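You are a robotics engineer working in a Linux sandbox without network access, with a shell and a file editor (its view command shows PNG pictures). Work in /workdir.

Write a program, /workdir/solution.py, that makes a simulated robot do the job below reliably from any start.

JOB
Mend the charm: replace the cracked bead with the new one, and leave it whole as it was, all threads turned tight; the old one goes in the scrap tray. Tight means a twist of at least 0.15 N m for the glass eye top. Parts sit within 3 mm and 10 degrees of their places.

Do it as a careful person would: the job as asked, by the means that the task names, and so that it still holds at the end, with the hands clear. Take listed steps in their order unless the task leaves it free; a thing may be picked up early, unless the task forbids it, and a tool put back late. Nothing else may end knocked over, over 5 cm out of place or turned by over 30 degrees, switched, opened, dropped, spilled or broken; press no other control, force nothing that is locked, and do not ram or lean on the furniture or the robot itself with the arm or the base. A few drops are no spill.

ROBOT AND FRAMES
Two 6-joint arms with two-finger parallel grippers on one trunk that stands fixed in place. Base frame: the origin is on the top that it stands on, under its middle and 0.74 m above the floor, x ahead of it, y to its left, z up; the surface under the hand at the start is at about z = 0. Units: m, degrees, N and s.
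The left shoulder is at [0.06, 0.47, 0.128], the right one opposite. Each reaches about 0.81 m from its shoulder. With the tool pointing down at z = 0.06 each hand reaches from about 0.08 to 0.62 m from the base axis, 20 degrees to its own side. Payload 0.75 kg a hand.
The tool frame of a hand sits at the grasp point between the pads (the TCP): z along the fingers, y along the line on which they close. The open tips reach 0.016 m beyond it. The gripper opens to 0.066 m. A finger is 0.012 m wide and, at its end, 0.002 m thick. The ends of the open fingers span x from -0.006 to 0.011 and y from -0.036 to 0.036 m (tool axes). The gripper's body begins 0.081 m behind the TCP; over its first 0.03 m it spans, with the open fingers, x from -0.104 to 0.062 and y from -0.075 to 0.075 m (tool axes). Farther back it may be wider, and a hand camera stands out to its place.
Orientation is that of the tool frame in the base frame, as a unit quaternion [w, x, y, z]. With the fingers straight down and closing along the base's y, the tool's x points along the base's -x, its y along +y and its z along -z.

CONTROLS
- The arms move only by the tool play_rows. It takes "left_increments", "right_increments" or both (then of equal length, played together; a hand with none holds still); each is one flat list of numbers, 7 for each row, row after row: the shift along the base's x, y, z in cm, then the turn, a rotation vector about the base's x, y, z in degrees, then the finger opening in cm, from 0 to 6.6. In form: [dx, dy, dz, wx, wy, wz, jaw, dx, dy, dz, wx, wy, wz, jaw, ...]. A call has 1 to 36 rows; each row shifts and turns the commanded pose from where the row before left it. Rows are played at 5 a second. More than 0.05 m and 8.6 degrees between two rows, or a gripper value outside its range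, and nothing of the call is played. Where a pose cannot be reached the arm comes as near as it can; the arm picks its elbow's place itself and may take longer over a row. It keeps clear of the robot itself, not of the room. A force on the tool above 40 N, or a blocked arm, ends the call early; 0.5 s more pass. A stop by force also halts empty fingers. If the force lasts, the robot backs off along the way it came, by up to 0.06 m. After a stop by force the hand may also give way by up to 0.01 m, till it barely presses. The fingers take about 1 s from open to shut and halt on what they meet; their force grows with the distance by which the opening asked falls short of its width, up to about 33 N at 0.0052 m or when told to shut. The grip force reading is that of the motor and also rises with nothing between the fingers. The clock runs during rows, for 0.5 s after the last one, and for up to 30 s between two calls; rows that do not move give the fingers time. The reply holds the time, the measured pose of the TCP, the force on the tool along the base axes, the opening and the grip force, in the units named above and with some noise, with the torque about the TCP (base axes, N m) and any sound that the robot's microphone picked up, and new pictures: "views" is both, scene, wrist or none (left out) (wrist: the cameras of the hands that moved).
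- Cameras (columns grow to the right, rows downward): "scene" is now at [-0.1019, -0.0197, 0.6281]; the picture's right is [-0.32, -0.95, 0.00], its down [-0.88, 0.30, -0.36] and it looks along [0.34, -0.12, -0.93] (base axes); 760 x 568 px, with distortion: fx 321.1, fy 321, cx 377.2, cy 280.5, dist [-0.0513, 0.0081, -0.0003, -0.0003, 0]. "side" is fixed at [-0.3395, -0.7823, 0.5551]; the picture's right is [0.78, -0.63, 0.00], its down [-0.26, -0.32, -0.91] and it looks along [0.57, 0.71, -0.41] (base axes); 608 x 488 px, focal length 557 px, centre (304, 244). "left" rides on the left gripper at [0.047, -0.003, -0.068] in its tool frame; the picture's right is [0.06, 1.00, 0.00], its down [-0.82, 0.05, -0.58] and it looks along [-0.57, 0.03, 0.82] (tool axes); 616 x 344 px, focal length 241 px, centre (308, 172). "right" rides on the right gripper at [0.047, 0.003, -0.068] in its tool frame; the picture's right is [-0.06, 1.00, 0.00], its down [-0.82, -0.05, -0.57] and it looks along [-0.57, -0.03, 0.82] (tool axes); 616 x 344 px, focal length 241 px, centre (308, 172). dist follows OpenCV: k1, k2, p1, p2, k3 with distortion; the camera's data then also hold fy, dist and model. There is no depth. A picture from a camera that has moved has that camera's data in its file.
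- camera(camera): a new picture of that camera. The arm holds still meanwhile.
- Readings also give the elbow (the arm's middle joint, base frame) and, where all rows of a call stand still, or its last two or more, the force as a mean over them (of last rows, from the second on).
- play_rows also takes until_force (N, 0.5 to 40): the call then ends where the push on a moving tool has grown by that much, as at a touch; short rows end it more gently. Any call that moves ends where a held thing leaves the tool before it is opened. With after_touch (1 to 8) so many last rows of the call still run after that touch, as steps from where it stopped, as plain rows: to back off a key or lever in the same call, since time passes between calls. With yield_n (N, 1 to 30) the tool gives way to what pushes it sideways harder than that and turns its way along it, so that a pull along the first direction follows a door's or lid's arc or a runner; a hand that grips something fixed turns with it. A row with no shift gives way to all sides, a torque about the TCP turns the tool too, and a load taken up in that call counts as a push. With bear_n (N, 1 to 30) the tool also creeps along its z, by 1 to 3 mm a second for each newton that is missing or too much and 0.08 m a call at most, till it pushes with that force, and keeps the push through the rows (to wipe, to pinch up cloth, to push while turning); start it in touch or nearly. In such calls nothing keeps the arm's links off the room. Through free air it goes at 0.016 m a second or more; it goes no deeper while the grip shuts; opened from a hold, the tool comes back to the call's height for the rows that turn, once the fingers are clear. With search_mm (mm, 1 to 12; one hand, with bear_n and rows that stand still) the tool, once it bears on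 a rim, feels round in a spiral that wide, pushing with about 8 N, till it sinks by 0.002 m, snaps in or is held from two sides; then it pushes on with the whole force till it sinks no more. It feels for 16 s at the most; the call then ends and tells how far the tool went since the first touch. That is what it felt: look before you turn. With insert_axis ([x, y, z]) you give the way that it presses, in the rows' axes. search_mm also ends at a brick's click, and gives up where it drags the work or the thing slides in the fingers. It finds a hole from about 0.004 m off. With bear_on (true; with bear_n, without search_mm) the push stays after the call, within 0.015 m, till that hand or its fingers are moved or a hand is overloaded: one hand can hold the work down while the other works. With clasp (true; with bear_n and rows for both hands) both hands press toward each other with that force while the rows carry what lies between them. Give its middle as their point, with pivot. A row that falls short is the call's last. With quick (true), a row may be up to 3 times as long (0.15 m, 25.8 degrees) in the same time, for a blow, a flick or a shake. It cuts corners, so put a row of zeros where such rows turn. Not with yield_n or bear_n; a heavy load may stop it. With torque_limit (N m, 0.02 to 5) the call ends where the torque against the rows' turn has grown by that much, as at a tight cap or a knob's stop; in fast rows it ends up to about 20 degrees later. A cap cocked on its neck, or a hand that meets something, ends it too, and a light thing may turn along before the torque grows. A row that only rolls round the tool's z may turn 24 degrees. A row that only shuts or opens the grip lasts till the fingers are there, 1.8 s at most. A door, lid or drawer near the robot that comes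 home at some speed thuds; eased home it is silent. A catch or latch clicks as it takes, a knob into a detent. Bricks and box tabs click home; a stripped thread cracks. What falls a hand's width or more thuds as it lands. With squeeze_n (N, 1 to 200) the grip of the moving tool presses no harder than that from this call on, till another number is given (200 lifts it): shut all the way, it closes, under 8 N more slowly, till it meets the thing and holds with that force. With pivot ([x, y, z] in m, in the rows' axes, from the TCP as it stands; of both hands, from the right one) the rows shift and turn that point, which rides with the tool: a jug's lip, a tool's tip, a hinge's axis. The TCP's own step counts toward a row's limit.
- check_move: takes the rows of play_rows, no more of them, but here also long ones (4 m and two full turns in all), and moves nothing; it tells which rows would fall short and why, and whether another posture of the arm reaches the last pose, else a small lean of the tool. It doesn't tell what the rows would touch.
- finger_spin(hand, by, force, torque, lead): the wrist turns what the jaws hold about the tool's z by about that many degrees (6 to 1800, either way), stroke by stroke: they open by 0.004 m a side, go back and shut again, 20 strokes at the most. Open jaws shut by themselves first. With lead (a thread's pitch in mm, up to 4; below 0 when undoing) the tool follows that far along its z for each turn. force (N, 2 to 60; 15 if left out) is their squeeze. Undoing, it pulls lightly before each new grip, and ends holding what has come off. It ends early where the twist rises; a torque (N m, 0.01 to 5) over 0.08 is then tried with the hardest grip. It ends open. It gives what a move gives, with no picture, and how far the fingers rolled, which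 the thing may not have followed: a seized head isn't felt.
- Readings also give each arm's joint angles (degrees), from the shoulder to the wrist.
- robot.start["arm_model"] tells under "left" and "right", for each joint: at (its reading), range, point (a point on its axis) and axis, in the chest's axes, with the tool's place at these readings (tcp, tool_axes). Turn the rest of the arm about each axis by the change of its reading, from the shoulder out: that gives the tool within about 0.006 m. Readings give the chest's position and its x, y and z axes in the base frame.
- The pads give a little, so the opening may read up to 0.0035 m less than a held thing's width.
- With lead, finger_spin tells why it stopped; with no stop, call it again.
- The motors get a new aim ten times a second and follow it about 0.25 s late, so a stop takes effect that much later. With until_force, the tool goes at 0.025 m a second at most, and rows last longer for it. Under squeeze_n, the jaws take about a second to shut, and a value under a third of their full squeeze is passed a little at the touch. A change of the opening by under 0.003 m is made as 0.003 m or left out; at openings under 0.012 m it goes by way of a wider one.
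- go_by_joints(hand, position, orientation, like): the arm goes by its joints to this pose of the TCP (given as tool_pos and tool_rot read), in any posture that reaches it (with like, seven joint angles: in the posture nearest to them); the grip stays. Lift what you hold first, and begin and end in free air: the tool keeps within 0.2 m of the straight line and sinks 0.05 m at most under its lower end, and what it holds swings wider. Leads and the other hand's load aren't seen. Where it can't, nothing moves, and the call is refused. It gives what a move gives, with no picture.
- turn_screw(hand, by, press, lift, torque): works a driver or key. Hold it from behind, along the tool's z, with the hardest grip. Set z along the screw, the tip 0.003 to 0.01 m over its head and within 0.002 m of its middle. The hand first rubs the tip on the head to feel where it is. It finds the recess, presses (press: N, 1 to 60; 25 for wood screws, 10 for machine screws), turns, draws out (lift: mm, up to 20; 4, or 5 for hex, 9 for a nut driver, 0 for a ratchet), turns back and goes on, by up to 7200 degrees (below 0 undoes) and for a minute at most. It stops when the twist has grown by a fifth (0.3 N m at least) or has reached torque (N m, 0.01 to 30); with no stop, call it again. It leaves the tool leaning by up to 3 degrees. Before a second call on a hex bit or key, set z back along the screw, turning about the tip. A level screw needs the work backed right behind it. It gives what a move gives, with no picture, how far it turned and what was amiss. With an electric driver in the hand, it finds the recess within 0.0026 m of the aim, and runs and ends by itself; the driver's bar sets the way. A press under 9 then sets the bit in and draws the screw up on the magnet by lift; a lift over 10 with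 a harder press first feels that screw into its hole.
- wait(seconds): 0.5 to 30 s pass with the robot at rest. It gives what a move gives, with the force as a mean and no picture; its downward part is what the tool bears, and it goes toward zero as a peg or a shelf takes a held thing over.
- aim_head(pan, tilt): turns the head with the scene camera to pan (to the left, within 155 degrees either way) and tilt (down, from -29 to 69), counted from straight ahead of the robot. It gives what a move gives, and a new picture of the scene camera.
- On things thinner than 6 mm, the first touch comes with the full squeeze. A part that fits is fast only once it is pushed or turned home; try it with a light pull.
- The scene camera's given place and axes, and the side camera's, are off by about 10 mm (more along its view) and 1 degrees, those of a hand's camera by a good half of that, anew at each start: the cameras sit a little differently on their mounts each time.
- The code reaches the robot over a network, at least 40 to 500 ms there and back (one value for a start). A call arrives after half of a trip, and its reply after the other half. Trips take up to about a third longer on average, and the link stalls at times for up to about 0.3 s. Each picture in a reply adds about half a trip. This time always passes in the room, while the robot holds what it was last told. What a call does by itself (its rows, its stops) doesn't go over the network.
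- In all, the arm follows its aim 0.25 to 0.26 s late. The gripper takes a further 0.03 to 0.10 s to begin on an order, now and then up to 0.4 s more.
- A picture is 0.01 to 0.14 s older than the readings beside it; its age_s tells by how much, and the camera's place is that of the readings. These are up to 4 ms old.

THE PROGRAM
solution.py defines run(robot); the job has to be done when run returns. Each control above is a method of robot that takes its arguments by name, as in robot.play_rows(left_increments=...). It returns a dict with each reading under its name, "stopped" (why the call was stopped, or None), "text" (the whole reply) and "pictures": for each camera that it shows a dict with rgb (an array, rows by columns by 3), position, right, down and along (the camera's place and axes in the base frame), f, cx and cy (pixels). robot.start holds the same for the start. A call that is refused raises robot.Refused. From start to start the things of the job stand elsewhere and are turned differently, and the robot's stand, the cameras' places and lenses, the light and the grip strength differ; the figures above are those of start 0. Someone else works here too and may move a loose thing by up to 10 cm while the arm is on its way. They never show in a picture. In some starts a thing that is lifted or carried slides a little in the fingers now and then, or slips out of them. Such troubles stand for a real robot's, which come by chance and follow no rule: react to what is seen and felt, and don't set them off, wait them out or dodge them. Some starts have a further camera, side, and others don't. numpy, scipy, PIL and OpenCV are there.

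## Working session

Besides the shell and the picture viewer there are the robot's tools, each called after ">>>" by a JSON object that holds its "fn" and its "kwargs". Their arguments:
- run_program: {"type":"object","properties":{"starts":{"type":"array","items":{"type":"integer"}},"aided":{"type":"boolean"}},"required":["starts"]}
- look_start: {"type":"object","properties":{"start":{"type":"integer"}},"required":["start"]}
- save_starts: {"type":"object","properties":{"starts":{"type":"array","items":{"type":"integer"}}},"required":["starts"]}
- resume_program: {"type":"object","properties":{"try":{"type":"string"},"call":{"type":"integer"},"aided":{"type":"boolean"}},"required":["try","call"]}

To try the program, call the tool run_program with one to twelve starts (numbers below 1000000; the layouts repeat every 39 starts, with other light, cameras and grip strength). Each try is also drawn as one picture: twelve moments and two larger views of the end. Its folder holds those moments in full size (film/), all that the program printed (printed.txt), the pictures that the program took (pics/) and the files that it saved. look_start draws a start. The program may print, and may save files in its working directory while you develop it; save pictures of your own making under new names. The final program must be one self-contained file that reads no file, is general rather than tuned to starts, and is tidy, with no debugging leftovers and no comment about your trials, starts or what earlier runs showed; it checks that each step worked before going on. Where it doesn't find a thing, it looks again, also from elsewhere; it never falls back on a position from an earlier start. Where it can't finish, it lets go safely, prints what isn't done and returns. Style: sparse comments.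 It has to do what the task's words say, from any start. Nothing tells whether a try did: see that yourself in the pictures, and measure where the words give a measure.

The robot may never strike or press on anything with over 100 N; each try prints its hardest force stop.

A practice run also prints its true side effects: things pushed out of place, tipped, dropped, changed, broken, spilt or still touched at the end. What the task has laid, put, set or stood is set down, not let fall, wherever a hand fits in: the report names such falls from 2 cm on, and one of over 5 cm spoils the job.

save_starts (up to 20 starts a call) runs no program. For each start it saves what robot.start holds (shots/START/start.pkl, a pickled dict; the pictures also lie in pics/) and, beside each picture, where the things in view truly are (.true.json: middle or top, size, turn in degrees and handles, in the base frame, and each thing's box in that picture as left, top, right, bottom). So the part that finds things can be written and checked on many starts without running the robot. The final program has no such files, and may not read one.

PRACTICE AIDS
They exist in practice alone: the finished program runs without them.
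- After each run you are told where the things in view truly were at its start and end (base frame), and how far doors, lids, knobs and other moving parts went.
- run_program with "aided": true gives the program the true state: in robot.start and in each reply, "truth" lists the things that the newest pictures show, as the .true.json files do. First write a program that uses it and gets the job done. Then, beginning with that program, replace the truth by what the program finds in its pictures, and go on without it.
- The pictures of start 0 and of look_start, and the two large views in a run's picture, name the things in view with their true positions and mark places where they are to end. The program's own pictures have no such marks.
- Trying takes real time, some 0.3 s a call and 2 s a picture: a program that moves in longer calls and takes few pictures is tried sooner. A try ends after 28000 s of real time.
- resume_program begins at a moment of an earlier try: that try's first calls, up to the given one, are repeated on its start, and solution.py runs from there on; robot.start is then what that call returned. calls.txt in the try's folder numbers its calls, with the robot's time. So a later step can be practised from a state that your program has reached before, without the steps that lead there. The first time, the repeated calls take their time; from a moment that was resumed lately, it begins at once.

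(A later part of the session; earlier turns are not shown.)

```bash
cd /workdir/dev && cat p2_vision.py
```

```text
# ---------------------------------------------------------------- shapes

def lathe(profile):
    """Points of a turned body; the profile is (height, radius) in mm."""
    ring = heading(np.arange(72) * 5 * DEG)
    return np.vstack([radius * ring + height * UP for height, radius in profile]) * MM


def ball(radius, height):
    angles = np.linspace(-1, 1, 19) * np.arcsin(height / 2 / radius)
    return lathe(zip(radius * np.sin(angles), radius * np.cos(angles)))


def drum(radius, height, bevel):
    half = height / 2
    return lathe([(-half, radius - bevel), (bevel - half, radius), (half - bevel, radius), (half, radius - bevel)])


def raised(pieces, height):
    return [(colour, points + height * UP) for colour, points in pieces]


# Convex pieces of a finger at y > 0, with the jaws shut.
TIP = np.array([[12.2, 8.24, 0], [9.4, 0, 15.8], [-1.0, 0, 15.8], [-9.9, 2.35, -10]]) * MM
FINGER = [np.array(piece) * MM for piece in (
    [[9.4, 0, 15.8], [-1, 0, 15.8], [12.2, 8.5, 0], [15, 19, -16], [14.5, 2.5, -16], [-12, 2.8, -16], [-10, 19, -16]],
    [[15, 19, -16], [14.5, 2.5, -16], [-12, 2.8, -16], [22, 50, -40], [22, 5, -50], [-24, 5, -50], [-20, 50, -50]])]

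BASE = [("foot", lathe([(0, 43), (2, 45), (14, 45), (18.5, 39)])),
        ("brass", lathe([(18.5, 15.8), (20.5, 15.8), (28, 9)])),
        ("violet", ball(17.1, 31) + 43.3 * MM * UP),
        ("brass", drum(11, 12, 1) + 65 * MM * UP)]
ROD_RADIUS, ROD_TOP = 2.5, 147
MOUTH = 13.3 * MM


class Part:
    """A loose part. Its frame sits where it is gripped, z along its bore."""

    def __init__(self, name, pieces, seat, width, below, above, depth):
        self.name, self.pieces, self.colour = name, pieces, pieces[-1][0]
        self.seat, self.width, self.below, self.above = seat * MM, width * MM, below * MM, above * MM
        self.round, self.flat = self.colour == "teal", self.colour == "blue"
        self.grip = np.array([0 if self.flat else 3, 0, depth]) * MM
        self.gape = self.width + 0.018
        self.where, self.pose, self.sure = "rod", None, False

    def standing(self, place, yaw=0.0, floor=0.0):
        return Pose(np.r_[place[:2], floor + self.below], turn_z(yaw))

    def resting(self, place):
        """The poses in which it can have come to rest on the table."""
        yaws = np.arange(0, 360 if self.flat else 180, 15) * DEG
        height = 0.0065 if self.flat else self.width / 2
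        lying = [Pose(np.r_[place[:2], height], turn_z(yaw) @ turn([95 * DEG if self.flat else 90 * DEG, 0, 0])) for yaw in yaws]
        return lying + [self.standing(place, yaw) for yaw in yaws[:12 if self.flat else 1]]


def make_parts():
    bead = [("teal", ball(16.05, 29))]
    spacer = [("white", drum(12, 12, 1.1))]
    carnelian = [("orange", lathe([(-13, 9.1), (-9.5, 11), (-4, 12), (4, 12), (9.5, 11), (13, 9.1)]))]
    top = [("brass", lathe([(-37, 8.9), (-25, 8.9), (-20, 4.6)])),
           ("blue", drum(22, 11.8, 2.7)[:, [0, 2, 1]])]
    return (Part("cracked bead", bead, 85.4, 32, 14.5, 14.5, 8), Part("new bead", bead, 85.4, 32, 14.5, 14.5, 8),
            Part("white spacer", spacer, 106, 24, 6, 6, 12.5), Part("carnelian bead", carnelian, 125, 24, 13, 13, 12),
            Part("glass eye top", top, 175, 44, 37, 22, 8))


# ---------------------------------------------------------------- pictures

class View:
    """A picture with the pose of its camera."""

    def __init__(self, picture, pose=None):
        axes = np.array([picture["right"], picture["down"], picture["along"]]).T
        self.pose = pose or Pose(picture["position"], axes)
        self.image = picture["rgb"].astype(np.float32)
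        self.focal = np.array([picture["f"], picture.get("fy", picture["f"])])
        self.centre = np.array([picture["cx"], picture["cy"]]) - 0.5
        self.bulge = picture.get("dist", [0, 0])[:2]
        self.hidden = np.zeros(self.image.shape[:2], np.uint8)
        self._colours = None

    def project(self, points):
        local = (points - self.pose.p) @ self.pose.R
        flat = local[..., :2] / np.maximum(local[..., 2:], 0.005)
        r2 = np.minimum(np.sum(flat ** 2, -1, keepdims=True), 3)
        return flat * (1 + self.bulge[0] * r2 + self.bulge[1] * r2 ** 2) * self.focal + self.centre

    def ray(self, pixels):
        seen = flat = (np.asarray(pixels, float) - self.centre) / self.focal
        for _ in range(8):
            r2 = np.sum(flat ** 2, -1, keepdims=True)
            flat = seen / (1 + self.bulge[0] * r2 + self.bulge[1] * r2 ** 2)
        return unit(np.concatenate([flat, np.ones_like(flat[..., :1])], -1) @ self.pose.R.T)

    def at_height(self, pixels, height):
        ray = self.ray(pixels)
        return self.pose.p + ray * ((height - self.pose.p[2]) / np.minimum(ray[..., 2:], -0.01))

    def paint(self, mask, points, value=1, rim=0):
        hull = np.round(cv2.convexHull(self.project(points).astype(np.float32)) * 8).astype(np.int32)
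        cv2.fillConvexPoly(mask, hull, value, shift=3)
        if rim:
            cv2.polylines(mask, [hull], True, value, 2 * rim + 1, shift=3)

    def cover(self, points):
        self.paint(self.hidden, points, rim=3)

    def inside(self, pixels, border=3):
        return np.all((pixels >= border) & (pixels < np.array(self.hidden.shape[::-1]) - border - 1), -1)

    def sample(self, layer, pixels):
        pixels = np.asarray(pixels, np.float32)
        return cv2.remap(layer, pixels[..., 0], pixels[..., 1], cv2.INTER_LINEAR, borderMode=cv2.BORDER_REPLICATE)

    @property
    def colours(self):
        if self._colours is None:
            self._colours = sort_colours(self.image)
        return self._colours

    def edges(self, pixels, normals, reach):
        """Distance along each normal to the clearest edge, and its contrast."""
        steps = np.arange(-reach - 1.5, reach + 1.51, 0.5)
        lines = pixels[:, None] + steps[:, None] * normals[:, None]
        along = normals[:, None, ::-1] * [-1, 1]
        shades = sum(self.sample(self.image, lines + k * along) for k in (-1, 0, 1)) / 3
        slope, steps = norm(shades[:, 2:] - shades[:, :-2]), steps[1:-1]
        best = (slope * np.exp(-0.5 * (steps / reach) ** 2))[:, 2:-2].argmax(1) + 2
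        near = np.take_along_axis(slope, best[:, None] + np.arange(-2, 3), 1)
        weight = np.maximum(near - 0.4 * near[:, 2:3], 0) + 1e-6
        return steps[best] + weight @ np.arange(-1, 1.1, 0.5) / weight.sum(1), near[:, 2]

    def outline(self, points, spacing):
        """Points on a convex body's outline, with their outward normals in the picture."""
        pixels = self.project(points)
        order = cv2.convexHull(pixels.astype(np.float32), returnPoints=False)[:, 0]
        after = np.roll(order, -1)
        sides = pixels[after] - pixels[order]
        ends = np.r_[0, np.cumsum(norm(sides))]
        marks = np.arange(0, ends[-1], max(min(spacing, ends[-1] / 24), ends[-1] / 300))
        k = np.searchsorted(ends, marks, "right") - 1
        share = ((marks - ends[k]) / norm(sides)[k])[:, None]
        normals = unit(sides[k])[:, ::-1] * [1, -1]
        return points[order[k]] * (1 - share) + points[after[k]] * share, normals

    def front_to_back(self, pieces, pose):
        level = pose.inverse()(self.pose.p)[2]
        gaps = [abs(np.clip(level, points[:, 2].min(), points[:, 2].max()) - level) for _, points in pieces]
        return [(pieces[i][0], pose(pieces[i][1])) for i in np.argsort(gaps, kind="stable")]

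    def contour(self, pieces, pose):
        """The visible outline of a stack of convex pieces."""
        hidden, found = self.hidden.copy(), []
        for colour, points in self.front_to_back(pieces, pose):
            spots, normals = self.outline(points, 3)
            pixels = self.project(spots)
            seen = self.inside(pixels) & (colour != "unknown")
            seen[seen] = hidden[tuple(np.round(pixels[seen]).astype(int).T[::-1])] == 0
            found.append(np.c_[spots, normals][seen])
            self.paint(hidden, points, rim=1)
        found = np.vstack(found)
        return found[:, :3], found[:, 3:]

    def regions(self, pieces, pose):
        """The visible area of each colour of the body, and the whole of it."""
        labels = np.zeros_like(self.hidden)
        names = sorted({colour for colour, _ in pieces})
        for colour, points in self.front_to_back(pieces, pose)[::-1]:
            self.paint(labels, points, names.index(colour) + 1)
        return {name: (labels == k + 1) & (self.hidden == 0) for k, name in enumerate(names)}, labels > 0

    def likeness(self, pieces, pose):
        """For each visible colour of the body, the share of its area that has that colour."""
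        regions, _ = self.regions(pieces, pose)
        return {name: float(self.colours[name][area].mean()) for name, area in regions.items()
                if name in self.colours and area.sum() > 25}

    def shift_onto(self, pieces, pose, reach):
        """Shifts the body across the picture to where its colours are."""
        regions, whole = self.regions(pieces, pose)
        if not whole.any():
            return pose
        x, y, w, h = cv2.boundingRect(cv2.dilate(whole.astype(np.uint8), np.ones((11, 11))))
        score = np.zeros((2 * reach + 1, 2 * reach + 1))
        for name, area in regions.items():
            if name in self.colours and area.sum() > 10:
                area = area.astype(np.float32)
                pattern = (area - cv2.dilate(area, np.ones((9, 9))) * ~whole) / np.sqrt(area.sum())
                field = np.pad(self.colours[name], reach)[y:y + h + 2 * reach, x:x + w + 2 * reach]
                score += cv2.matchTemplate(field, pattern[y:y + h, x:x + w].astype(np.float32), cv2.TM_CCORR)
        score -= 0.02 * np.abs(score).max() * norm(np.moveaxis(np.indices(score.shape), 0, -1) / reach - 1) + 1e-9
        shift = np.array(np.unravel_index(score.argmax(), score.shape))[::-1] - reach
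        middle = pose(np.mean([points.mean(0) for _, points in pieces], 0))
        depth = (middle - self.pose.p) @ self.pose.axis
        return pose.shifted(self.pose.R[:, :2] @ (shift / self.focal) * depth)

    def fit(self, pieces, pose, spread=(0.01, 0.01, 0.01, 0.1, 0.1, 1e-4), reaches=(6, 4, 3, 2, 2), prior=None):
        """Fits the body's outline to the picture's edges. Gives the pose and the share that fits.

        spread is how far the pose may be from prior: shifts along the base's axes, turns about its own."""
        prior, share = prior or pose, 0.0
        for reach in reaches:
            spots, normals = self.contour(pieces, pose)
            if len(spots) < 12:
                return pose, 0.0
            misses, contrast = self.edges(self.project(spots), normals, reach)
            local = self.pose.inverse()(spots)
            pull = np.c_[normals, -np.sum(normals * local[:, :2], 1) / local[:, 2]]
            pull = pull * self.focal[0] / local[:, 2:] @ self.pose.R.T
            slope = np.c_[pull, np.cross(spots - pose.p, pull) @ pose.R]
            stiffness = 1 / np.square(spread)
            back = np.r_[prior.p - pose.p, turn_vector(pose.R.T @ prior.R)]
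            step = np.zeros(6)
            for k in range(6):
                scale = 0.2 * reach * (2 if k < 2 else 1)
                weight = np.clip(contrast / 25, 0, 1) / (1 + ((misses - slope @ step) / scale) ** 2)
                step = np.linalg.solve(slope.T * weight @ slope + np.diag(stiffness),
                                       slope.T @ (weight * misses) + stiffness * back)
            pose = Pose(pose.p + step[:3], pose.R @ turn(step[3:]))
            share = np.mean((np.abs(misses - slope @ step) < 0.8) & (contrast > 8))
        return pose, share

    def best_fit(self, pieces, poses, reach, spread):
        """Fits the body from each of several poses and gives the best result."""
        fits = [self.fit(pieces, self.shift_onto(pieces, pose, reach) if reach else pose, spread) for pose in poses]
        return max(fits, key=lambda fit: fit[1])

    def spots(self, colour, width, height):
        """Where at this height there are patches of a colour and about this wide, the likeliest first."""
        mask = (self.colours[colour] > 0.5) & (self.hidden == 0)
        _, _, stats, middles = cv2.connectedComponentsWithStats(mask.astype(np.uint8))
        places = self.at_height(middles[1:], height)
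        radius = width / 2 * self.focal[0] / ((places - self.pose.p) @ self.pose.axis)
        odd = np.abs(np.log(stats[1:, 4] / (np.pi * radius ** 2))) + np.abs(np.log(stats[1:, 2:4].max(1) / (2 * radius)))
        return [places[k] for k in np.argsort(odd) if odd[k] < 1.8]

    def bore(self, centre):
        """The direction from a teal bead's centre to the mouth of its bore, if that shows."""
        inner = np.zeros_like(self.hidden)
        self.paint(inner, ball(15, 29.9) + centre)
        inner = (inner > 0) & (self.hidden == 0)
        if inner.sum() < 200:
            return None
        green = cv2.GaussianBlur(self.image[..., 1], (0, 0), 0.7)
        darkness = (0.6 * np.median(green[inner]) - green) * inner
        count, labels, stats, _ = cv2.connectedComponentsWithStats((darkness > 0).astype(np.uint8))
        if count < 2:
            return None
        hole = labels == 1 + np.argmax([darkness[labels == k].sum() for k in range(1, count)])
        if hole.sum() < 0.012 * inner.sum() or green[hole].min() > 0.42 * np.median(green[inner]):
            return None
        ray = self.ray(np.argwhere(hole).mean(0)[::-1])
        nearest = self.pose.p + ray * ((centre - self.pose.p) @ ray) - centre
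        return unit(nearest - ray * np.sqrt(max(MOUTH ** 2 - nearest @ nearest, 0)))


def ramp(value, low, high):
    return np.clip((value - low) / (high - low), 0, 1).astype(np.float32)


def sort_colours(image):
    """Maps, from 0 to 1, of where each colour is. The pale ones are told by comparison with the table."""
    smooth = cv2.GaussianBlur(image, (0, 0), 0.8) / 255
    hue, tint, light = np.moveaxis(cv2.cvtColor(smooth, cv2.COLOR_RGB2HSV), -1, 0)

    def band(middle, width, least):
        return ((np.abs((hue - middle + 180) % 360 - 180) < width) & (tint > least) & (light > 0.1)).astype(np.float32)

    beige = (band(45, 22, 0.07) > 0) & (tint < 0.42) & (light > 0.3)
    relative = smooth / np.median(smooth[beige] if beige.sum() > 500 else smooth.reshape(-1, 3), 0) + 0.02
    red, green, blue = np.moveaxis(relative, -1, 0)
    return {"violet": band(285, 28, 0.28), "teal": band(170, 24, 0.25), "orange": band(14, 12, 0.58),
            "blue": band(230, 18, 0.45), "red": ramp(red / green, 1.4, 1.7),
            "foot": ramp(red, 0.7, 0.55) * (tint < 0.4) * (light > 0.12), "dark": ramp(red, 0.62, 0.45),
            "white": ramp(blue / red, 1.03, 1.1) * ramp(red, 0.55, 0.7) * (tint < 0.3),
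            "wood": ramp((red - blue) + 0.5 * (red - 1), 0.05, 0.2) * ramp(green, 0.85, 0.95),
            "table": ((np.abs(red - blue) < 0.14) & (red > 0.65)).astype(np.float32)}


def fit_camera(camera, picture, opening):
    """Corrects a hand camera's pose in the tool from the edges of the open fingertips."""
    corners = np.array([(TIP + [0, opening / 2, 0]) * [1, side, 1] for side in (-1, 1)])
    spots, ahead = [], []
    for corner, side in zip(corners, (-1, 1)):
        for k, count in enumerate((14, 8, 18)):
            line = np.linspace(corner[k], corner[k + 1], count + 4)[2:-2]
            spots.append(line)
            ahead.append(line + side * (corner[k + 1] - corner[k]) * 0.01)
    spots, ahead = np.vstack(spots), np.vstack(ahead)

    def moved(x):
        view.pose = Pose(camera.p + x[:3], turn(x[3:]) @ camera.R)
        pixels = view.project(spots)
        return pixels, unit(view.project(ahead) - pixels)[:, ::-1] * [-1, 1]

    view = View(picture)
    grey = cv2.GaussianBlur(view.image.max(2), (0, 0), 1.2)
    shifts = np.mgrid[-40:41, -40:41].reshape(2, -1).T[:, None]
    best = (-1, None)
    for nearer in np.arange(-20, 21, 2.5) * MM:
        pixels, normals = moved(np.r_[camera.axis * nearer, 0, 0, 0])
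        outer, inner = (view.sample(grey, pixels + shifts + k * normals) for k in (2.5, -2.5))
        score = np.clip((outer - inner) / (outer + inner + 20), -0.3, 0.3).mean(1)
        depth = view.pose.inverse()(spots)[:, 2].mean()
        if score.max() > best[0]:
            best = score.max(), view.pose.p - camera.p - camera.R[:, :2] @ (shifts[score.argmax(), 0] / view.focal) * depth
    x = np.r_[best[1], 0, 0, 0]
    for reach in (4, 2, 2):
        pixels, normals = moved(x)
        found = pixels + normals * view.edges(pixels, normals, reach)[0][:, None]

        def misfit(x):
            return np.r_[np.sum((moved(x)[0] - found) * normals, 1) / 0.3, x[:3] / 0.01, x[3:] / 0.003]

        x = least_squares(misfit, x, loss="cauchy", x_scale=0.003).x
    share = np.mean(np.abs(misfit(x)[:-6]) < 2.5)
    return view.pose, share
```

```bash
cd /workdir/dev && cat p3_room.py p4_calib.py p5_scene.py d_note.py build.sh
```

```text
# ---------------------------------------------------------------- the room

def post(place, radius, height):
    ring = heading(np.arange(8) * 45 * DEG) * radius * 1.06 + place * [1, 1, 0]
    return np.vstack([ring, ring + height * UP])


def block(length, width, height):
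    return np.array([[x * length / 2, y * width / 2, z * height] for x in (-1, 1) for y in (-1, 1) for z in (0, 1)])


TRAY = block(0.12, 0.10, 0.026)
BOARD = block(0.19, 0.124, 0.012)
LEAFLET = np.array([[x * 0.21, y, z] for x in (-1, 1) for y, z in ((-0.0965, 0), (0, 0.265), (0.0965, 0))])

# Balls (x, y, z, radius) that fill a finger, and the rest of the hand.
FINGER_BALLS = np.array([[4, 2, 11, 5], [3, 5, 0, 9], [2, 12, -20, 15], [0, 22, -50, 25]]) * MM
HAND_BALLS = np.array([[x, y, -109, 29] for x in (-22, 32) for y in (-50, 0, 50)]
                      + [[-78, 0, -107, 28], [52, 0, -76, 22], [0, 0, -150, 45], [0, 0, -200, 45]]) * MM


class Room:
    """The things to keep clear of, and ways between them."""

    def __init__(self, arms):
        self.solids = {"table": np.array([[0.0, 0.0, 1.0, 0.0]])}
        origin = np.zeros(3)
        self.put("mast foot", post(origin, 0.052, 0.09))
        self.put("mast", np.vstack([post(origin, 0.03, 0) + end for end in ([0, 0, 0.07], [-0.17, 0, 0.62])]))
        for arm in arms:
            self.put(arm.side + " plate", post(arm.shoulder, 0.105, 0.02))
            self.put(arm.side + " tail", block(0.14, 0.11, 0.08) + arm.shoulder * [1, 1, 0] - [0.14, 0, 0])
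            self.put(arm.side + " shoulder", post(arm.shoulder, 0.075, 0.16))

    def put(self, name, points):
        self.solids[name] = np.unique(ConvexHull(points).equations.round(6), axis=0)

    def remove(self, name):
        self.solids.pop(name, None)

    def gap(self, points, skip=()):
        return np.min([(points @ planes[:, :3].T + planes[:, 3]).max(-1)
                       for name, planes in self.solids.items() if name not in skip], 0)

    def clearance(self, arm, q, skip=(), opening=None, load=True):
        """The least distance of hand, forearm and load from the room, for each posture."""
        finger = FINGER_BALLS + [0, (opening or arm.opening) / 2, 0, 0]
        balls = [HAND_BALLS, finger, finger * [1, -1, 1, 1]]
        if arm.held and load:
            balls += [np.r_[arm.hold(z * UP), arm.held.width / 2][None] for z in (0, 0.012 - arm.held.below)]
        balls = np.vstack(balls)
        elbow, wrist, tcp, R = arm.links(np.atleast_2d(q))
        hand = self.gap(tcp[:, None] + balls[:, :3] @ np.swapaxes(R, 1, 2), skip) - balls[:, 3]
        forearm = self.gap(np.linspace(wrist, elbow, 5)[1:4], (arm.side + " shoulder", *skip)) - 0.04
        return np.minimum(hand.min(1), forearm.min(0))

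    def route(self, arm, goal):
        """Postures to pass on the way to the goal."""
        nodes = [arm.q, goal]
        for q in nodes[:2]:
            pose = arm.forward(q)
            bearing, distance = arm.bearing(pose.p), arm.distance(pose.p)
            nodes += [arm.solve(pose.p + way * far, pose.R) for way in (UP, -pose.axis) for far in (0.03, 0.07, 0.14)]
            for radius, height in [(distance - 0.06, 0.2), (distance - 0.06, 0.28), (0.3, 0.2), (0.25, 0.33), (0.4, 0.33)]:
                place = arm.shoulder * [1, 1, 0] + max(radius, 0.22) * heading(bearing) + height * UP
                nodes.append(np.r_[arm.solve(place, downward(bearing))[:5], q[5]])
        nodes = np.array(nodes)
        gaps = self.clearance(arm, nodes)
        margin = min(0.02, gaps[0] - 0.002, gaps[1] - 0.002)
        usable = (gaps > margin) & (arm.slack(nodes) > 0)
        usable[:2] = True
        nodes = nodes[usable]
        costs = norm((nodes[:, None] - nodes) * [0.5, 0.5, 0.3, 0.2, 0.2, 0.02]) + 0.05
        checked = set()
        while True:
            lengths, before = dijkstra(costs, indices=0, return_predecessors=True)
            if not np.isfinite(lengths[1]):
                raise Trouble("there is no free way")
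            path = [1]
            while path[0]:
                path.insert(0, before[path[0]])
            legs = [leg for leg in zip(path, path[1:]) if leg not in checked]
            if not legs:
                return nodes[path[1:]]
            for a, b in legs:
                checked.add((a, b))
                way = np.linspace(nodes[a], nodes[b], 40)
                tcp = arm.links(way)[2]
                ends = [gaps[k] - 0.002 + 0.1 * norm(tcp - tcp[-k]) for k in (0, 1) if k in (a, b)]
                if np.any(self.clearance(arm, way) < np.min([np.full(40, 0.02), *ends], 0)):
                    costs[a, b] = 0

    def travel(self, arm, goal):
        for q in self.route(arm, arm.solve(goal.p, goal.R)):
            if not arm.sweep(q):
                raise Trouble("the arm was stopped on its way")
            arm.get_in_step()


# ---------------------------------------------------------------- calibration

def stack(parts, top_known=False):
    """The pieces of the charm with these parts on its rod."""
    pieces, height = list(BASE), 0.071
    for part in parts:
        pieces += raised(part.pieces, part.seat)
        height = part.seat + part.above
    if height < ROD_TOP * MM:
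        pieces.append(("brass", lathe([(height / MM, ROD_RADIUS), (ROD_TOP, ROD_RADIUS)])))
    else:
        pieces[-1] = ("unknown", ball(24.5, 48) + (parts[-1].seat + 2 * MM) * UP)
    return pieces


def fit_joints(arm, mount, sights, guess, doubt):
    """Finds joint offsets and the camera's tilt that make all sights show one upright charm."""
    tips, middle = np.array([0.004, 0, 0.01]), 0.09 * UP
    reads = np.array([read for read, _ in sights])
    points = np.array([seen(middle) for _, seen in sights])
    axes = np.array([seen.axis for _, seen in sights])

    def camera(x):
        return Pose(tips, turn(x[6:9])) @ Pose(-tips) @ mount

    def misfit(x):
        _, _, p, R = arm.links(reads + x[:6])
        places = p + np.einsum("kij,kj->ki", R, camera(x)(points)) - np.r_[x[9:], 0] - middle
        leans = R @ camera(x).R @ axes[..., None]
        return np.r_[places.ravel() / (0.8 * MM), leans[:, :2].ravel() / (0.4 * DEG),
                     x[:6] / (2 * DEG), x[6:9] / (0.6 * DEG), (x[9:] - guess[:2]) / doubt]

    x = least_squares(misfit, np.r_[arm.offset, np.zeros(3), guess[:2]], loss="soft_l1", x_scale=0.01).x
    arm.offset, arm.camera = x[:6], camera(x)
    return np.r_[x[9:], 0], np.abs(misfit(x)[:5 * len(sights)]).max()


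def calibrate(arm, shots, pieces, guess, doubt):
    """Calibrates an arm from pictures of the charm. Gives the charm's place, or None."""
    brightest = dict(shots[0][0], rgb=np.max([picture["rgb"] for picture, _, _ in shots], 0))
    mount, share = fit_camera(arm.camera, brightest, shots[0][2])
    if share < 0.6:
        mount = arm.camera
    arm.camera, place = mount, guess
    for reach in (40, 6):
        sights = []
        for picture, read, opening in shots:
            view = arm.view(picture, read + arm.offset, opening)
            pose, share = view.fit(pieces, view.shift_onto(pieces, Pose(place), reach), reaches=(8, 6, 4, 3, 2, 2))
            if share > 0.55:
                sights.append((read, view.pose.inverse() @ pose))
        if len(sights) < 3:
            return None
        place, worst = fit_joints(arm, mount, sights, guess, doubt)
        note("joints", arm.offset / DEG, place / MM, worst)
    return place if worst < 8 else None


# ---------------------------------------------------------------- the view from the head

def grid(xs, ys, z=0.0):
    return np.array([[x, y, z] for x in xs for y in ys])


def rim(length, width, z, count=7):
    """Points round a rectangle."""
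    steps = np.linspace(-0.45, 0.45, count)
    return np.vstack([grid(steps * length, [-width / 2, width / 2], z), grid([-length / 2, length / 2], steps * width, z)])


def circle(radius, z=0.0):
    return heading(np.arange(12) * 30 * DEG) * radius + z * UP


class Overview(View):
    """A picture of the whole table."""

    def search(self, pattern, places, yaws, step):
        """The pose on the table at which the pattern (layer, points, weight) fits best, and its score."""
        poses = np.array([[*place[:2], yaw] for place in places for yaw in yaws])
        yaw_step = np.ptp(yaws) / len(yaws)
        around = np.mgrid[-1:2, -1:2, -1:2].reshape(3, -1).T * [step, step, yaw_step]
        for level in range(5):
            scores, axes = 0, np.swapaxes(turn_z(poses[:, 2]), 1, 2)
            for name, points, weight in pattern:
                pixels = self.project(points @ axes + poses[:, None] * [1, 1, 0])
                layer = cv2.GaussianBlur(self.colours[name], (0, 0), max(150 * step / 2 ** level, 0.7))
                column, row = np.moveaxis(np.clip(pixels + 0.5, 0, np.array(layer.shape[::-1]) - 1).astype(int), -1, 0)
                scores = scores + weight * np.mean(layer[row, column] * self.inside(pixels), 1)
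            best = poses[np.argsort(-scores)[:30]]
            poses = np.unique((best[:, None] + around / 2 ** (level + 1)).reshape(-1, 3).round(6), axis=0)
        return Pose(best[0] * [1, 1, 0], turn_z(best[0, 2])), scores.max()

    def work_area(self, step):
        return grid(np.arange(-0.2, 0.42, step), np.arange(-0.42, 0.43, step))

    def leaflet(self):
        def face(points):
            up = points[:, 1] / 0.282 + 0.5
            return np.c_[points[:, 0], 0.0965 * (up - 1), 0.265 * up]

        pattern = [("white", face(rim(0.404, 0.266, 0)), 1), ("white", face(rim(0.44, 0.302, 0)), -1),
                   ("white", face(grid(np.linspace(-0.17, 0.17, 5), [-0.1, -0.02, 0.06])), 0.5),
                   ("dark", face(circle(0.03) + [0.15, -0.08, 0]), 0.3)]
        places = grid(np.arange(-0.6, 0.62, 0.03), np.arange(-0.45, 0.46, 0.03))
        return self.search(pattern, places[norm(places) > 0.25], np.arange(-180, 180, 12) * DEG, 0.03)

    def slab(self, colour, length, width, height):
        pattern = [(colour, rim(length - 0.012, width - 0.012, height), 1), (colour, rim(length + 0.02, width + 0.02, height), -1)]
        return self.search(pattern, self.work_area(0.02), np.arange(0, 180, 15) * DEG, 0.02)

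    def charm(self, parts, avoid):
        pattern = [("dark", circle(0.035, 0.017), 1), ("dark", circle(0.056, 0.008), -0.7)]
        for colour, height in [("violet", 0.043)] + [(part.colour, part.seat) for part in parts]:
            if colour != "white":
                self.colours[colour + " near"] = cv2.dilate(self.colours[colour], np.ones((9, 9)))
                pattern.append((colour + " near", height * UP[None], 0.4))
        places = self.work_area(0.01)
        pose, score = self.search(pattern, places[avoid(places)], [0.0], 0.01)
        return pose, score / sum(weight for _, _, weight in pattern if weight > 0)

    def bare(self, places, radius):
        """Whether the table is plain and empty round each place."""
        smooth = cv2.GaussianBlur(self.image, (0, 0), 1.1)
        plain = np.abs(smooth - cv2.GaussianBlur(smooth, (0, 0), 4)).max(2) < 0.04 * smooth.max(2)
        room = cv2.distanceTransform((plain * self.colours["table"]).astype(np.uint8), cv2.DIST_L2, 5)
        pixels = self.project(places)
        needed = radius * self.focal[0] / ((places - self.pose.p) @ self.pose.axis)
        return self.inside(pixels) & (self.sample(room, pixels[None])[0] > needed)


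import pickle, time
np.set_printoptions(suppress=True, linewidth=200, precision=1)
def note(*a):
    print(*[('%.2f' % x) if isinstance(x, (float, np.floating)) else x for x in a])

def truth(r, n):
    t = r.get('truth') or []; t = t['things'] if isinstance(t, dict) else t
    f = [x for x in t if x['name'] == n and 'centre' in x]
    return f[0] if f else None

def tr(r, n):
    t = truth(r, n)
    return (t['centre'], t['yaw'], t['tilt']) if t else None

def draw(view, items, name, k=2):
    im = cv2.resize(view.image.astype(np.uint8), None, fx=k, fy=k, interpolation=cv2.INTER_CUBIC)
    for pieces, pose in items:
        spots, _ = view.contour(pieces, pose)
        for a in view.project(spots):
            cv2.circle(im, tuple(np.round(((a + 0.5) * k - 0.5) * 8).astype(int)), 6, (0, 255, 0), -1, shift=3)
    cv2.imwrite(name, im[..., ::-1])
#!/bin/bash
cd /workdir/dev; cat "$@" > ../solution.py; cd ..; python3 -c "import solution"
```

```bash
cd /workdir/dev && cat e5.py; echo -------; cat e4.py; echo ------; cat e_common.py; echo -----; cat t_scene.py
```

```text
def fits(room, arm, pose, margin=0.015):
    q = arm.solve(pose.p, pose.R)
    return arm.slack(q) > 3 * DEG and room.clearance(arm, q)[0] > margin

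def viewpoint(room, arm, target, spot, roll=0, leans=(0, 10, 20, 30, 40, 50, -15)):
    bearing = arm.bearing(target)
    for lean in leans:
        R = downward(bearing - roll * DEG, lean * DEG, bearing)
        pose = Pose(target - R @ spot, R)
        if fits(room, arm, pose):
            return pose

def run(robot):
    arms = [Arm(robot, s) for s in ('left', 'right')]
    room = Room(arms)
    homes = {a: Pose([0.28, a.shoulder[1], 0.33], downward(0.0)) for a in arms}
    for a in arms:
        a.get_in_step()
        a.sweep(a.solve(a.pose.p * [1, 1, 0] + 0.325 * UP, a.pose.R))
        a.sweep(a.solve(homes[a].p, homes[a].R))
    r = robot.aim_head(pan=0, tilt=69)
    log = dict(scene=r, start=robot.start, views=[])
    T = lambda n: truth(r, n) or truth(robot.start, n)
    v = Overview(r['pictures']['scene'])
    L = v.leaflet(); B = v.slab('wood', 0.19, 0.124, 0.012); TR = v.slab('red', 0.12, 0.1, 0.026)
    if L[1] > 1: room.put('leaflet', L[0](LEAFLET))
    if B[1] > 0.2: room.put('board', B[0](BOARD))
    room.put('tray', TR[0](TRAY))
    place = np.array(T('charm foot')['centre']) * [1, 1, 0]
    room.put('foot', post(place, 0.045, 0.02)); room.put('charm', post(place, 0.023, 0.197))
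    bead = np.array(T('new bead')['centre']); tray = TR[0].p
    room.put('new', post(bead, 0.016, bead[2] + 0.016))
    cracked, new, spacer, carn, top = make_parts()
    pieces = stack([cracked, spacer, carn, top])
    doubt = 0.02
    def keep(arm, tag):
        pic = arm.picture()
        log['views'].append(dict(tag=tag, side=arm.side, pic=pic, read=arm.read.copy(), offset=arm.offset.copy(), cam=(arm.camera.p, arm.camera.R), opening=arm.opening, truth=arm.reply['truth']))
        return pic
    for arm in sorted(arms, key=lambda a: a.distance(place)):
        shots = []
        for spot, roll, first in [((-90, 0, 180), 0, 1), ((-50, 35, 160), 20, 0), ((-20, 0, 158), -60, 0), ((-20, 0, 158), 60, 0), ((-50, 0, 152), 0, 0)]:
            pose = viewpoint(room, arm, place + 0.09 * UP, np.array(spot) * MM, roll, (0, 10, 20, 30, 40, 50)[first:])
            if pose is None: print('no view', spot); continue
            room.travel(arm, pose)
            shots.append((keep(arm, 'cal'), arm.read.copy(), arm.opening))
        found = calibrate(arm, shots, pieces, place, doubt); doubt = 0.004
        print(arm.side, found)
        if arm is min(arms, key=lambda a: a.distance(bead)):
            for spot, roll in [((-10, 0, 140), 0), ((3, 0, 60), 0), ((3, 0, 60), 90), ((3, 0, 60), -90), ((3, 0, 60), 165)]:
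                pose = viewpoint(room, arm, bead, np.array(spot) * MM, roll)
                if pose is None: print('no bead view', spot, roll); continue
                room.travel(arm, pose); keep(arm, 'bead')
        if arm is min(arms, key=lambda a: a.distance(tray)):
            pose = viewpoint(room, arm, tray, np.array((-30, 0, 140)) * MM)
            if pose is None: print('no tray view')
            else: room.travel(arm, pose); keep(arm, 'tray')
        room.travel(arm, homes[arm])
    pickle.dump(log, open('log.pkl', 'wb'))
-------

import time
def run(robot):
    t0 = time.time()
    arms, arm, place, yaw = prepare(robot)
    cracked, new, spacer, carn, top = make_parts()
    pieces = stack([cracked, spacer, carn, top], True)
    place = calibrate(arm, place, pieces)
    pose, tp = measure_top(arm, pieces, top, Pose(place))
    grip = np.array([0.0, 0, 0.008])
    def goal_for(tp):
        dyaw = np.arctan2(tp.R[1, 0], tp.R[0, 0])
        roll = (yaw - dyaw - np.pi / 2 + 8 * DEG) % np.pi - 8 * DEG
        R = downward(yaw - roll)
        return Pose(tp.p - R @ grip, R)
    goal = goal_for(tp)
    arm.slide(goal.shifted(0.04 * UP)); arm.slide(goal)
    for stroke in range(26):
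        pose, tp = measure_top(arm, pieces, top, pose, tp, 'd%d.png' % stroke if stroke % 5 == 0 else None)
        print(stroke, 'rise %.1f' % ((tp.p - pose.p)[2] / MM - 175), 'truth', tr(arm.reply, 'glass eye top'), tr(arm.reply, 'charm foot'), 'real %.0f' % (time.time() - t0), arm.reply['clock'])
        goal = goal_for(tp)
        print('   miss', (goal.p - arm.pose.p) / MM, turn_vector(goal.R @ arm.pose.R.T) / DEG)
        arm.settle(goal, 0.6 * MM)
        before = arm.pose
        arm.set_jaw(0.0)
        arm.bear(15 if stroke == 0 else 10); f0 = arm.force
        arm.roll_to(-90 * DEG)
        print('   F', f0, arm.force, 'T', arm.torque, 'moved', (arm.pose.p - before.p) / MM, 'op', arm.opening, arm.reply['stopped'], [l for l in arm.reply['text'].split('\n') if not l.startswith(('left', 'right', 'chest', 'head', 'clock'))])
        arm.bear(0)
        tp = Pose(tp.p, turn_z(turn_vector(arm.pose.R @ before.R.T)[2]) @ tp.R)
        if stroke >= 9 and stroke % 2:
            at = arm.pose
            arm.slide(at.shifted(0.005 * UP), step=0.002); view = arm.look(); t = truth(arm.reply, 'charm foot')
            print('   lift', t['centre'], tr(arm.reply, 'glass eye top'), arm.force)
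            if t['centre'][2] < 0.0755: break
            arm.slide(at, step=0.002)
        arm.set_jaw(0.056)
        arm.roll_to(90 * DEG)
    at = arm.pose
    arm.slide(at.shifted(0.02 * UP), step=0.003); tt(arm)
    arm.slide(Pose(at.p + 0.02 * UP, downward(yaw))); tt(arm)
    arm.slide(Pose(at.p + 0.02 * UP - 0.03 * heading(yaw), downward(yaw))); tt(arm)
    arm.slide(Pose(at.p - 0.07 * heading(yaw), downward(yaw))); tt(arm)
    pickle.dump({k: v for k, v in arm.__dict__.items() if k != 'robot' and not isinstance(v, Pose)} | dict(cam=(arm.camera.p, arm.camera.R), place=pose.p), open('arm.pkl', 'wb'))
------


import pickle
np.set_printoptions(suppress=True, linewidth=200, precision=2)
LOG = []
def truth(r, n):
    t = r['truth']; t = t['things'] if isinstance(t, dict) else t
    f = [x for x in t if x['name'] == n and 'centre' in x]
    return f[0] if f else None

def tr(r, n):
    t = truth(r, n)
    return (t['centre'], t['yaw'], t['tilt']) if t else None

def stack(parts, blur_top=False):
    pieces = list(BASE)
    for part in parts:
        pieces += raised(part.pieces, part.seat)
    if blur_top:
        pieces[-1] = ("unknown", ball(23, 45) + 0.175 * UP)
    return pieces

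def adjust(arm, sights, place):
    """Fits joint offsets, the camera's mount and the charm's place to what the camera saw."""
    mount, tips, middle = arm.camera, np.array([0.004, 0, 0.01]), 0.09 * UP
    reads = np.array([read for read, _ in sights])
    points = np.array([seen(middle) for _, seen in sights])
    axes = np.array([seen.axis for _, seen in sights])

    def camera(x):
        return Pose(tips + x[9:12], turn(x[6:9])) @ Pose(-tips) @ mount

    def misfit(x):
        _, _, p, R = arm.links(reads + x[:6])
        found = p + np.einsum("kij,kj->ki", R, camera(x)(points)) - np.r_[x[12:], 0] - middle
        leans = R @ camera(x).R @ axes[..., None]
        return np.r_[(found / [0.7 * MM, 0.7 * MM, 1 * MM]).ravel(), leans[:, :2].ravel() / (0.4 * DEG),
                     x[:6] / (2 * DEG), x[6:9] / (0.6 * DEG), x[9:12] / (0.3 * MM), (x[12:] - place[:2]) / 0.02]

    x = least_squares(misfit, np.r_[arm.offset, np.zeros(6), place[:2]], loss="soft_l1", x_scale=0.01).x
    print('adjust', x[:9] / DEG, x[9:] / MM, 'res', np.abs(misfit(x)[:5 * len(reads)]).max())
    return x[:6], camera(x), np.r_[x[12:], 0]

def calibrate(arm, place, pieces):
    yaw = arm.bearing(place); u = heading(yaw); v = heading(yaw + np.pi / 2)
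    shots = []
    for back, side, z, lean, roll in [(0.12, 0, 0.25, 10, 0), (0.05, 0.04, 0.25, 0, -20), (0.02, 0, 0.245, 0, 60), (0.02, 0, 0.245, 0, -60), (0.05, 0, 0.24, 0, 0)]:
        arm.slide(Pose(place - back * u + side * v + z * UP, downward(yaw + roll * DEG, lean * DEG, yaw)), step=0.03)
        shots.append((arm.picture(), arm.read.copy(), arm.opening))
    bright = dict(shots[0][0], rgb=np.max([s[0]['rgb'] for s in shots], 0))
    arm.camera, share = fit_camera(arm.camera, bright, shots[0][2])
    print('cam', share)
    mount = arm.camera
    for reach in (40, 6):
        sights = []
        for pic, read, opening in shots:
            view = arm.view(pic, read + arm.offset, opening)
            pose = view.shift_onto(pieces, Pose(place), reach)
            pose, share = view.fit(pieces, pose, reaches=(8, 6, 4, 3, 2, 2))
            print('  view', (pose.p - place) / MM, pose.axis[:2] / DEG, round(share, 2))
            sights.append((read, view.pose.inverse() @ pose))
        arm.camera = mount
        arm.offset, arm.camera, place = adjust(arm, sights, place)
    return place

def find_yaw(view, top, pose):
    def score(yaw):
        regions, _ = view.regions(top.pieces, pose @ Pose([0, 0, 0], turn_z(yaw)))
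        return np.sum(view.colours['blue'][regions['blue']] - 0.15)
    yaw = max(np.arange(0, 180, 6) * DEG, key=score)
    return view.fit(top.pieces, pose @ Pose([0, 0, 0], turn_z(yaw)), spread=(0.003, 0.003, 0.002, 0.01, 0.01, 0.2), reaches=(5, 3, 2, 2))

def draw(view, items, name, k=2):
    im = cv2.resize(view.image.astype(np.uint8), None, fx=k, fy=k, interpolation=cv2.INTER_CUBIC)
    for pieces, pose in items:
        spots, _ = view.contour(pieces, pose)
        for a in view.project(spots):
            cv2.circle(im, tuple(np.round(((a + 0.5) * k - 0.5) * 8).astype(int)), 6, (0, 255, 0), -1, shift=3)
    cv2.imwrite(name, im[..., ::-1])

def status(arm, tag):
    r = arm.reply
    print(tag, 'p', arm.pose.p / MM, 'roll %.0f' % (arm.q[5] / DEG), 'F', arm.force, 'T', arm.torque, 'op %.1f' % (arm.opening / MM), r[arm.side + '_finger_force'], r['stopped'], r['clock'], [l for l in r['text'].split('\n') if 'sound' in l.lower() or 'hear' in l.lower()])

def prepare(robot):
    arms = {s: Arm(robot, s) for s in ('left', 'right')}
    for a in arms.values():
        a.get_in_step()
        a.slide(Pose([0.28, a.shoulder[1], 0.32], downward(0.0)), step=0.03)
    place = np.array(truth(robot.start, 'charm foot')['centre']) * [1, 1, 0]
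    arm = min(arms.values(), key=lambda a: a.distance(place))
    yaw = arm.bearing(place)
    arm.slide(Pose(place - 0.15 * heading(yaw) + 0.3 * UP, downward(yaw)), step=0.03)
    return arms, arm, place, yaw


def resync(arm):
    arm.command = arm.read - arm.bias
    arm.way[:] = 0

def measure_top(arm, pieces, top, pose, tp=None, name=None):
    view = arm.look()
    pose, share = view.fit(pieces, pose, spread=(0.01, 0.01, 0.002, 0.01, 0.01, 1e-4))
    if tp is None:
        tp, s2 = find_yaw(view, top, pose @ Pose(top.seat * UP))
    else:
        tp, s2 = view.fit(top.pieces, tp, spread=(0.003, 0.003, 0.002, 0.01, 0.01, 0.2), reaches=(6, 4, 3, 2, 2))
    print('charm', pose.p / MM, round(share, 2), 'top', tp.p / MM, '%.1f' % (np.arctan2(tp.R[1, 0], tp.R[0, 0]) / DEG), round(s2, 2))
    if name: draw(view, [(pieces, pose), (top.pieces, tp)], name)
    return pose, tp

def tt(arm):
    arm.picture(); print('    truth', tr(arm.reply, 'glass eye top'), tr(arm.reply, 'charm foot'))
-----
import sys,pickle,json,time; sys.path.insert(0,'/workdir')
from solution import *
cracked, new, spacer, carn, top = make_parts()
for i in (map(int,sys.argv[1:]) if len(sys.argv)>1 else range(40)):
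    s=pickle.load(open(f'shots/{i}/start.pkl','rb')); t0=time.time(); v=Overview(s['pictures']['scene'])
    T={}
    for c in ['scene','left','right','side']:
        for x in json.load(open(f'shots/{i}/pics/000_{c}.true.json'))['things']:
            if 'centre' in x: T[x['name']]=x
    def cmp(n,res,mod=180):
        P,sc=res
        if n not in T: return f'{n[:5]} ?{P.p[0]:.2f},{P.p[1]:.2f} s{sc:.2f}'.ljust(27)
        e=(P.p-T[n]['centre'])[:2]/MM; y=(np.arctan2(P.R[1,0],P.R[0,0])/DEG-T[n]['yaw']+mod/2)%mod-mod/2
        return f'{n[:5]} {e[0]:4.0f},{e[1]:4.0f} y{y:4.0f} s{sc:.2f}'.ljust(27)
    L=v.leaflet(); mask=np.zeros_like(v.hidden)
    if L[1]>0.4: v.paint(mask,L[0](LEAFLET),rim=2)
    off=lambda P: v.sample(mask,v.project(P)[None])[0]==0
    C=v.charm([cracked,spacer,carn,top],off)
    v.paint(mask,post(C[0].p,0.02,0.14))
    b=[p for p in v.spots('teal',0.032,0.02) if off(p[None])[0] and p[0]<0.42 and abs(p[1])<0.45]
    print(f'{i:2d}',cmp('leaflet',L,360),cmp('charm foot',C,1),cmp('scrap tray',v.slab('red',0.12,0.10,0.026)),cmp('bead peg board',v.slab('wood',0.19,0.124,0.012)),len(b),(b[0]-T['new bead']['centre'])[:2]/MM if b else None,'%.1fs'%(time.time()-t0))
```

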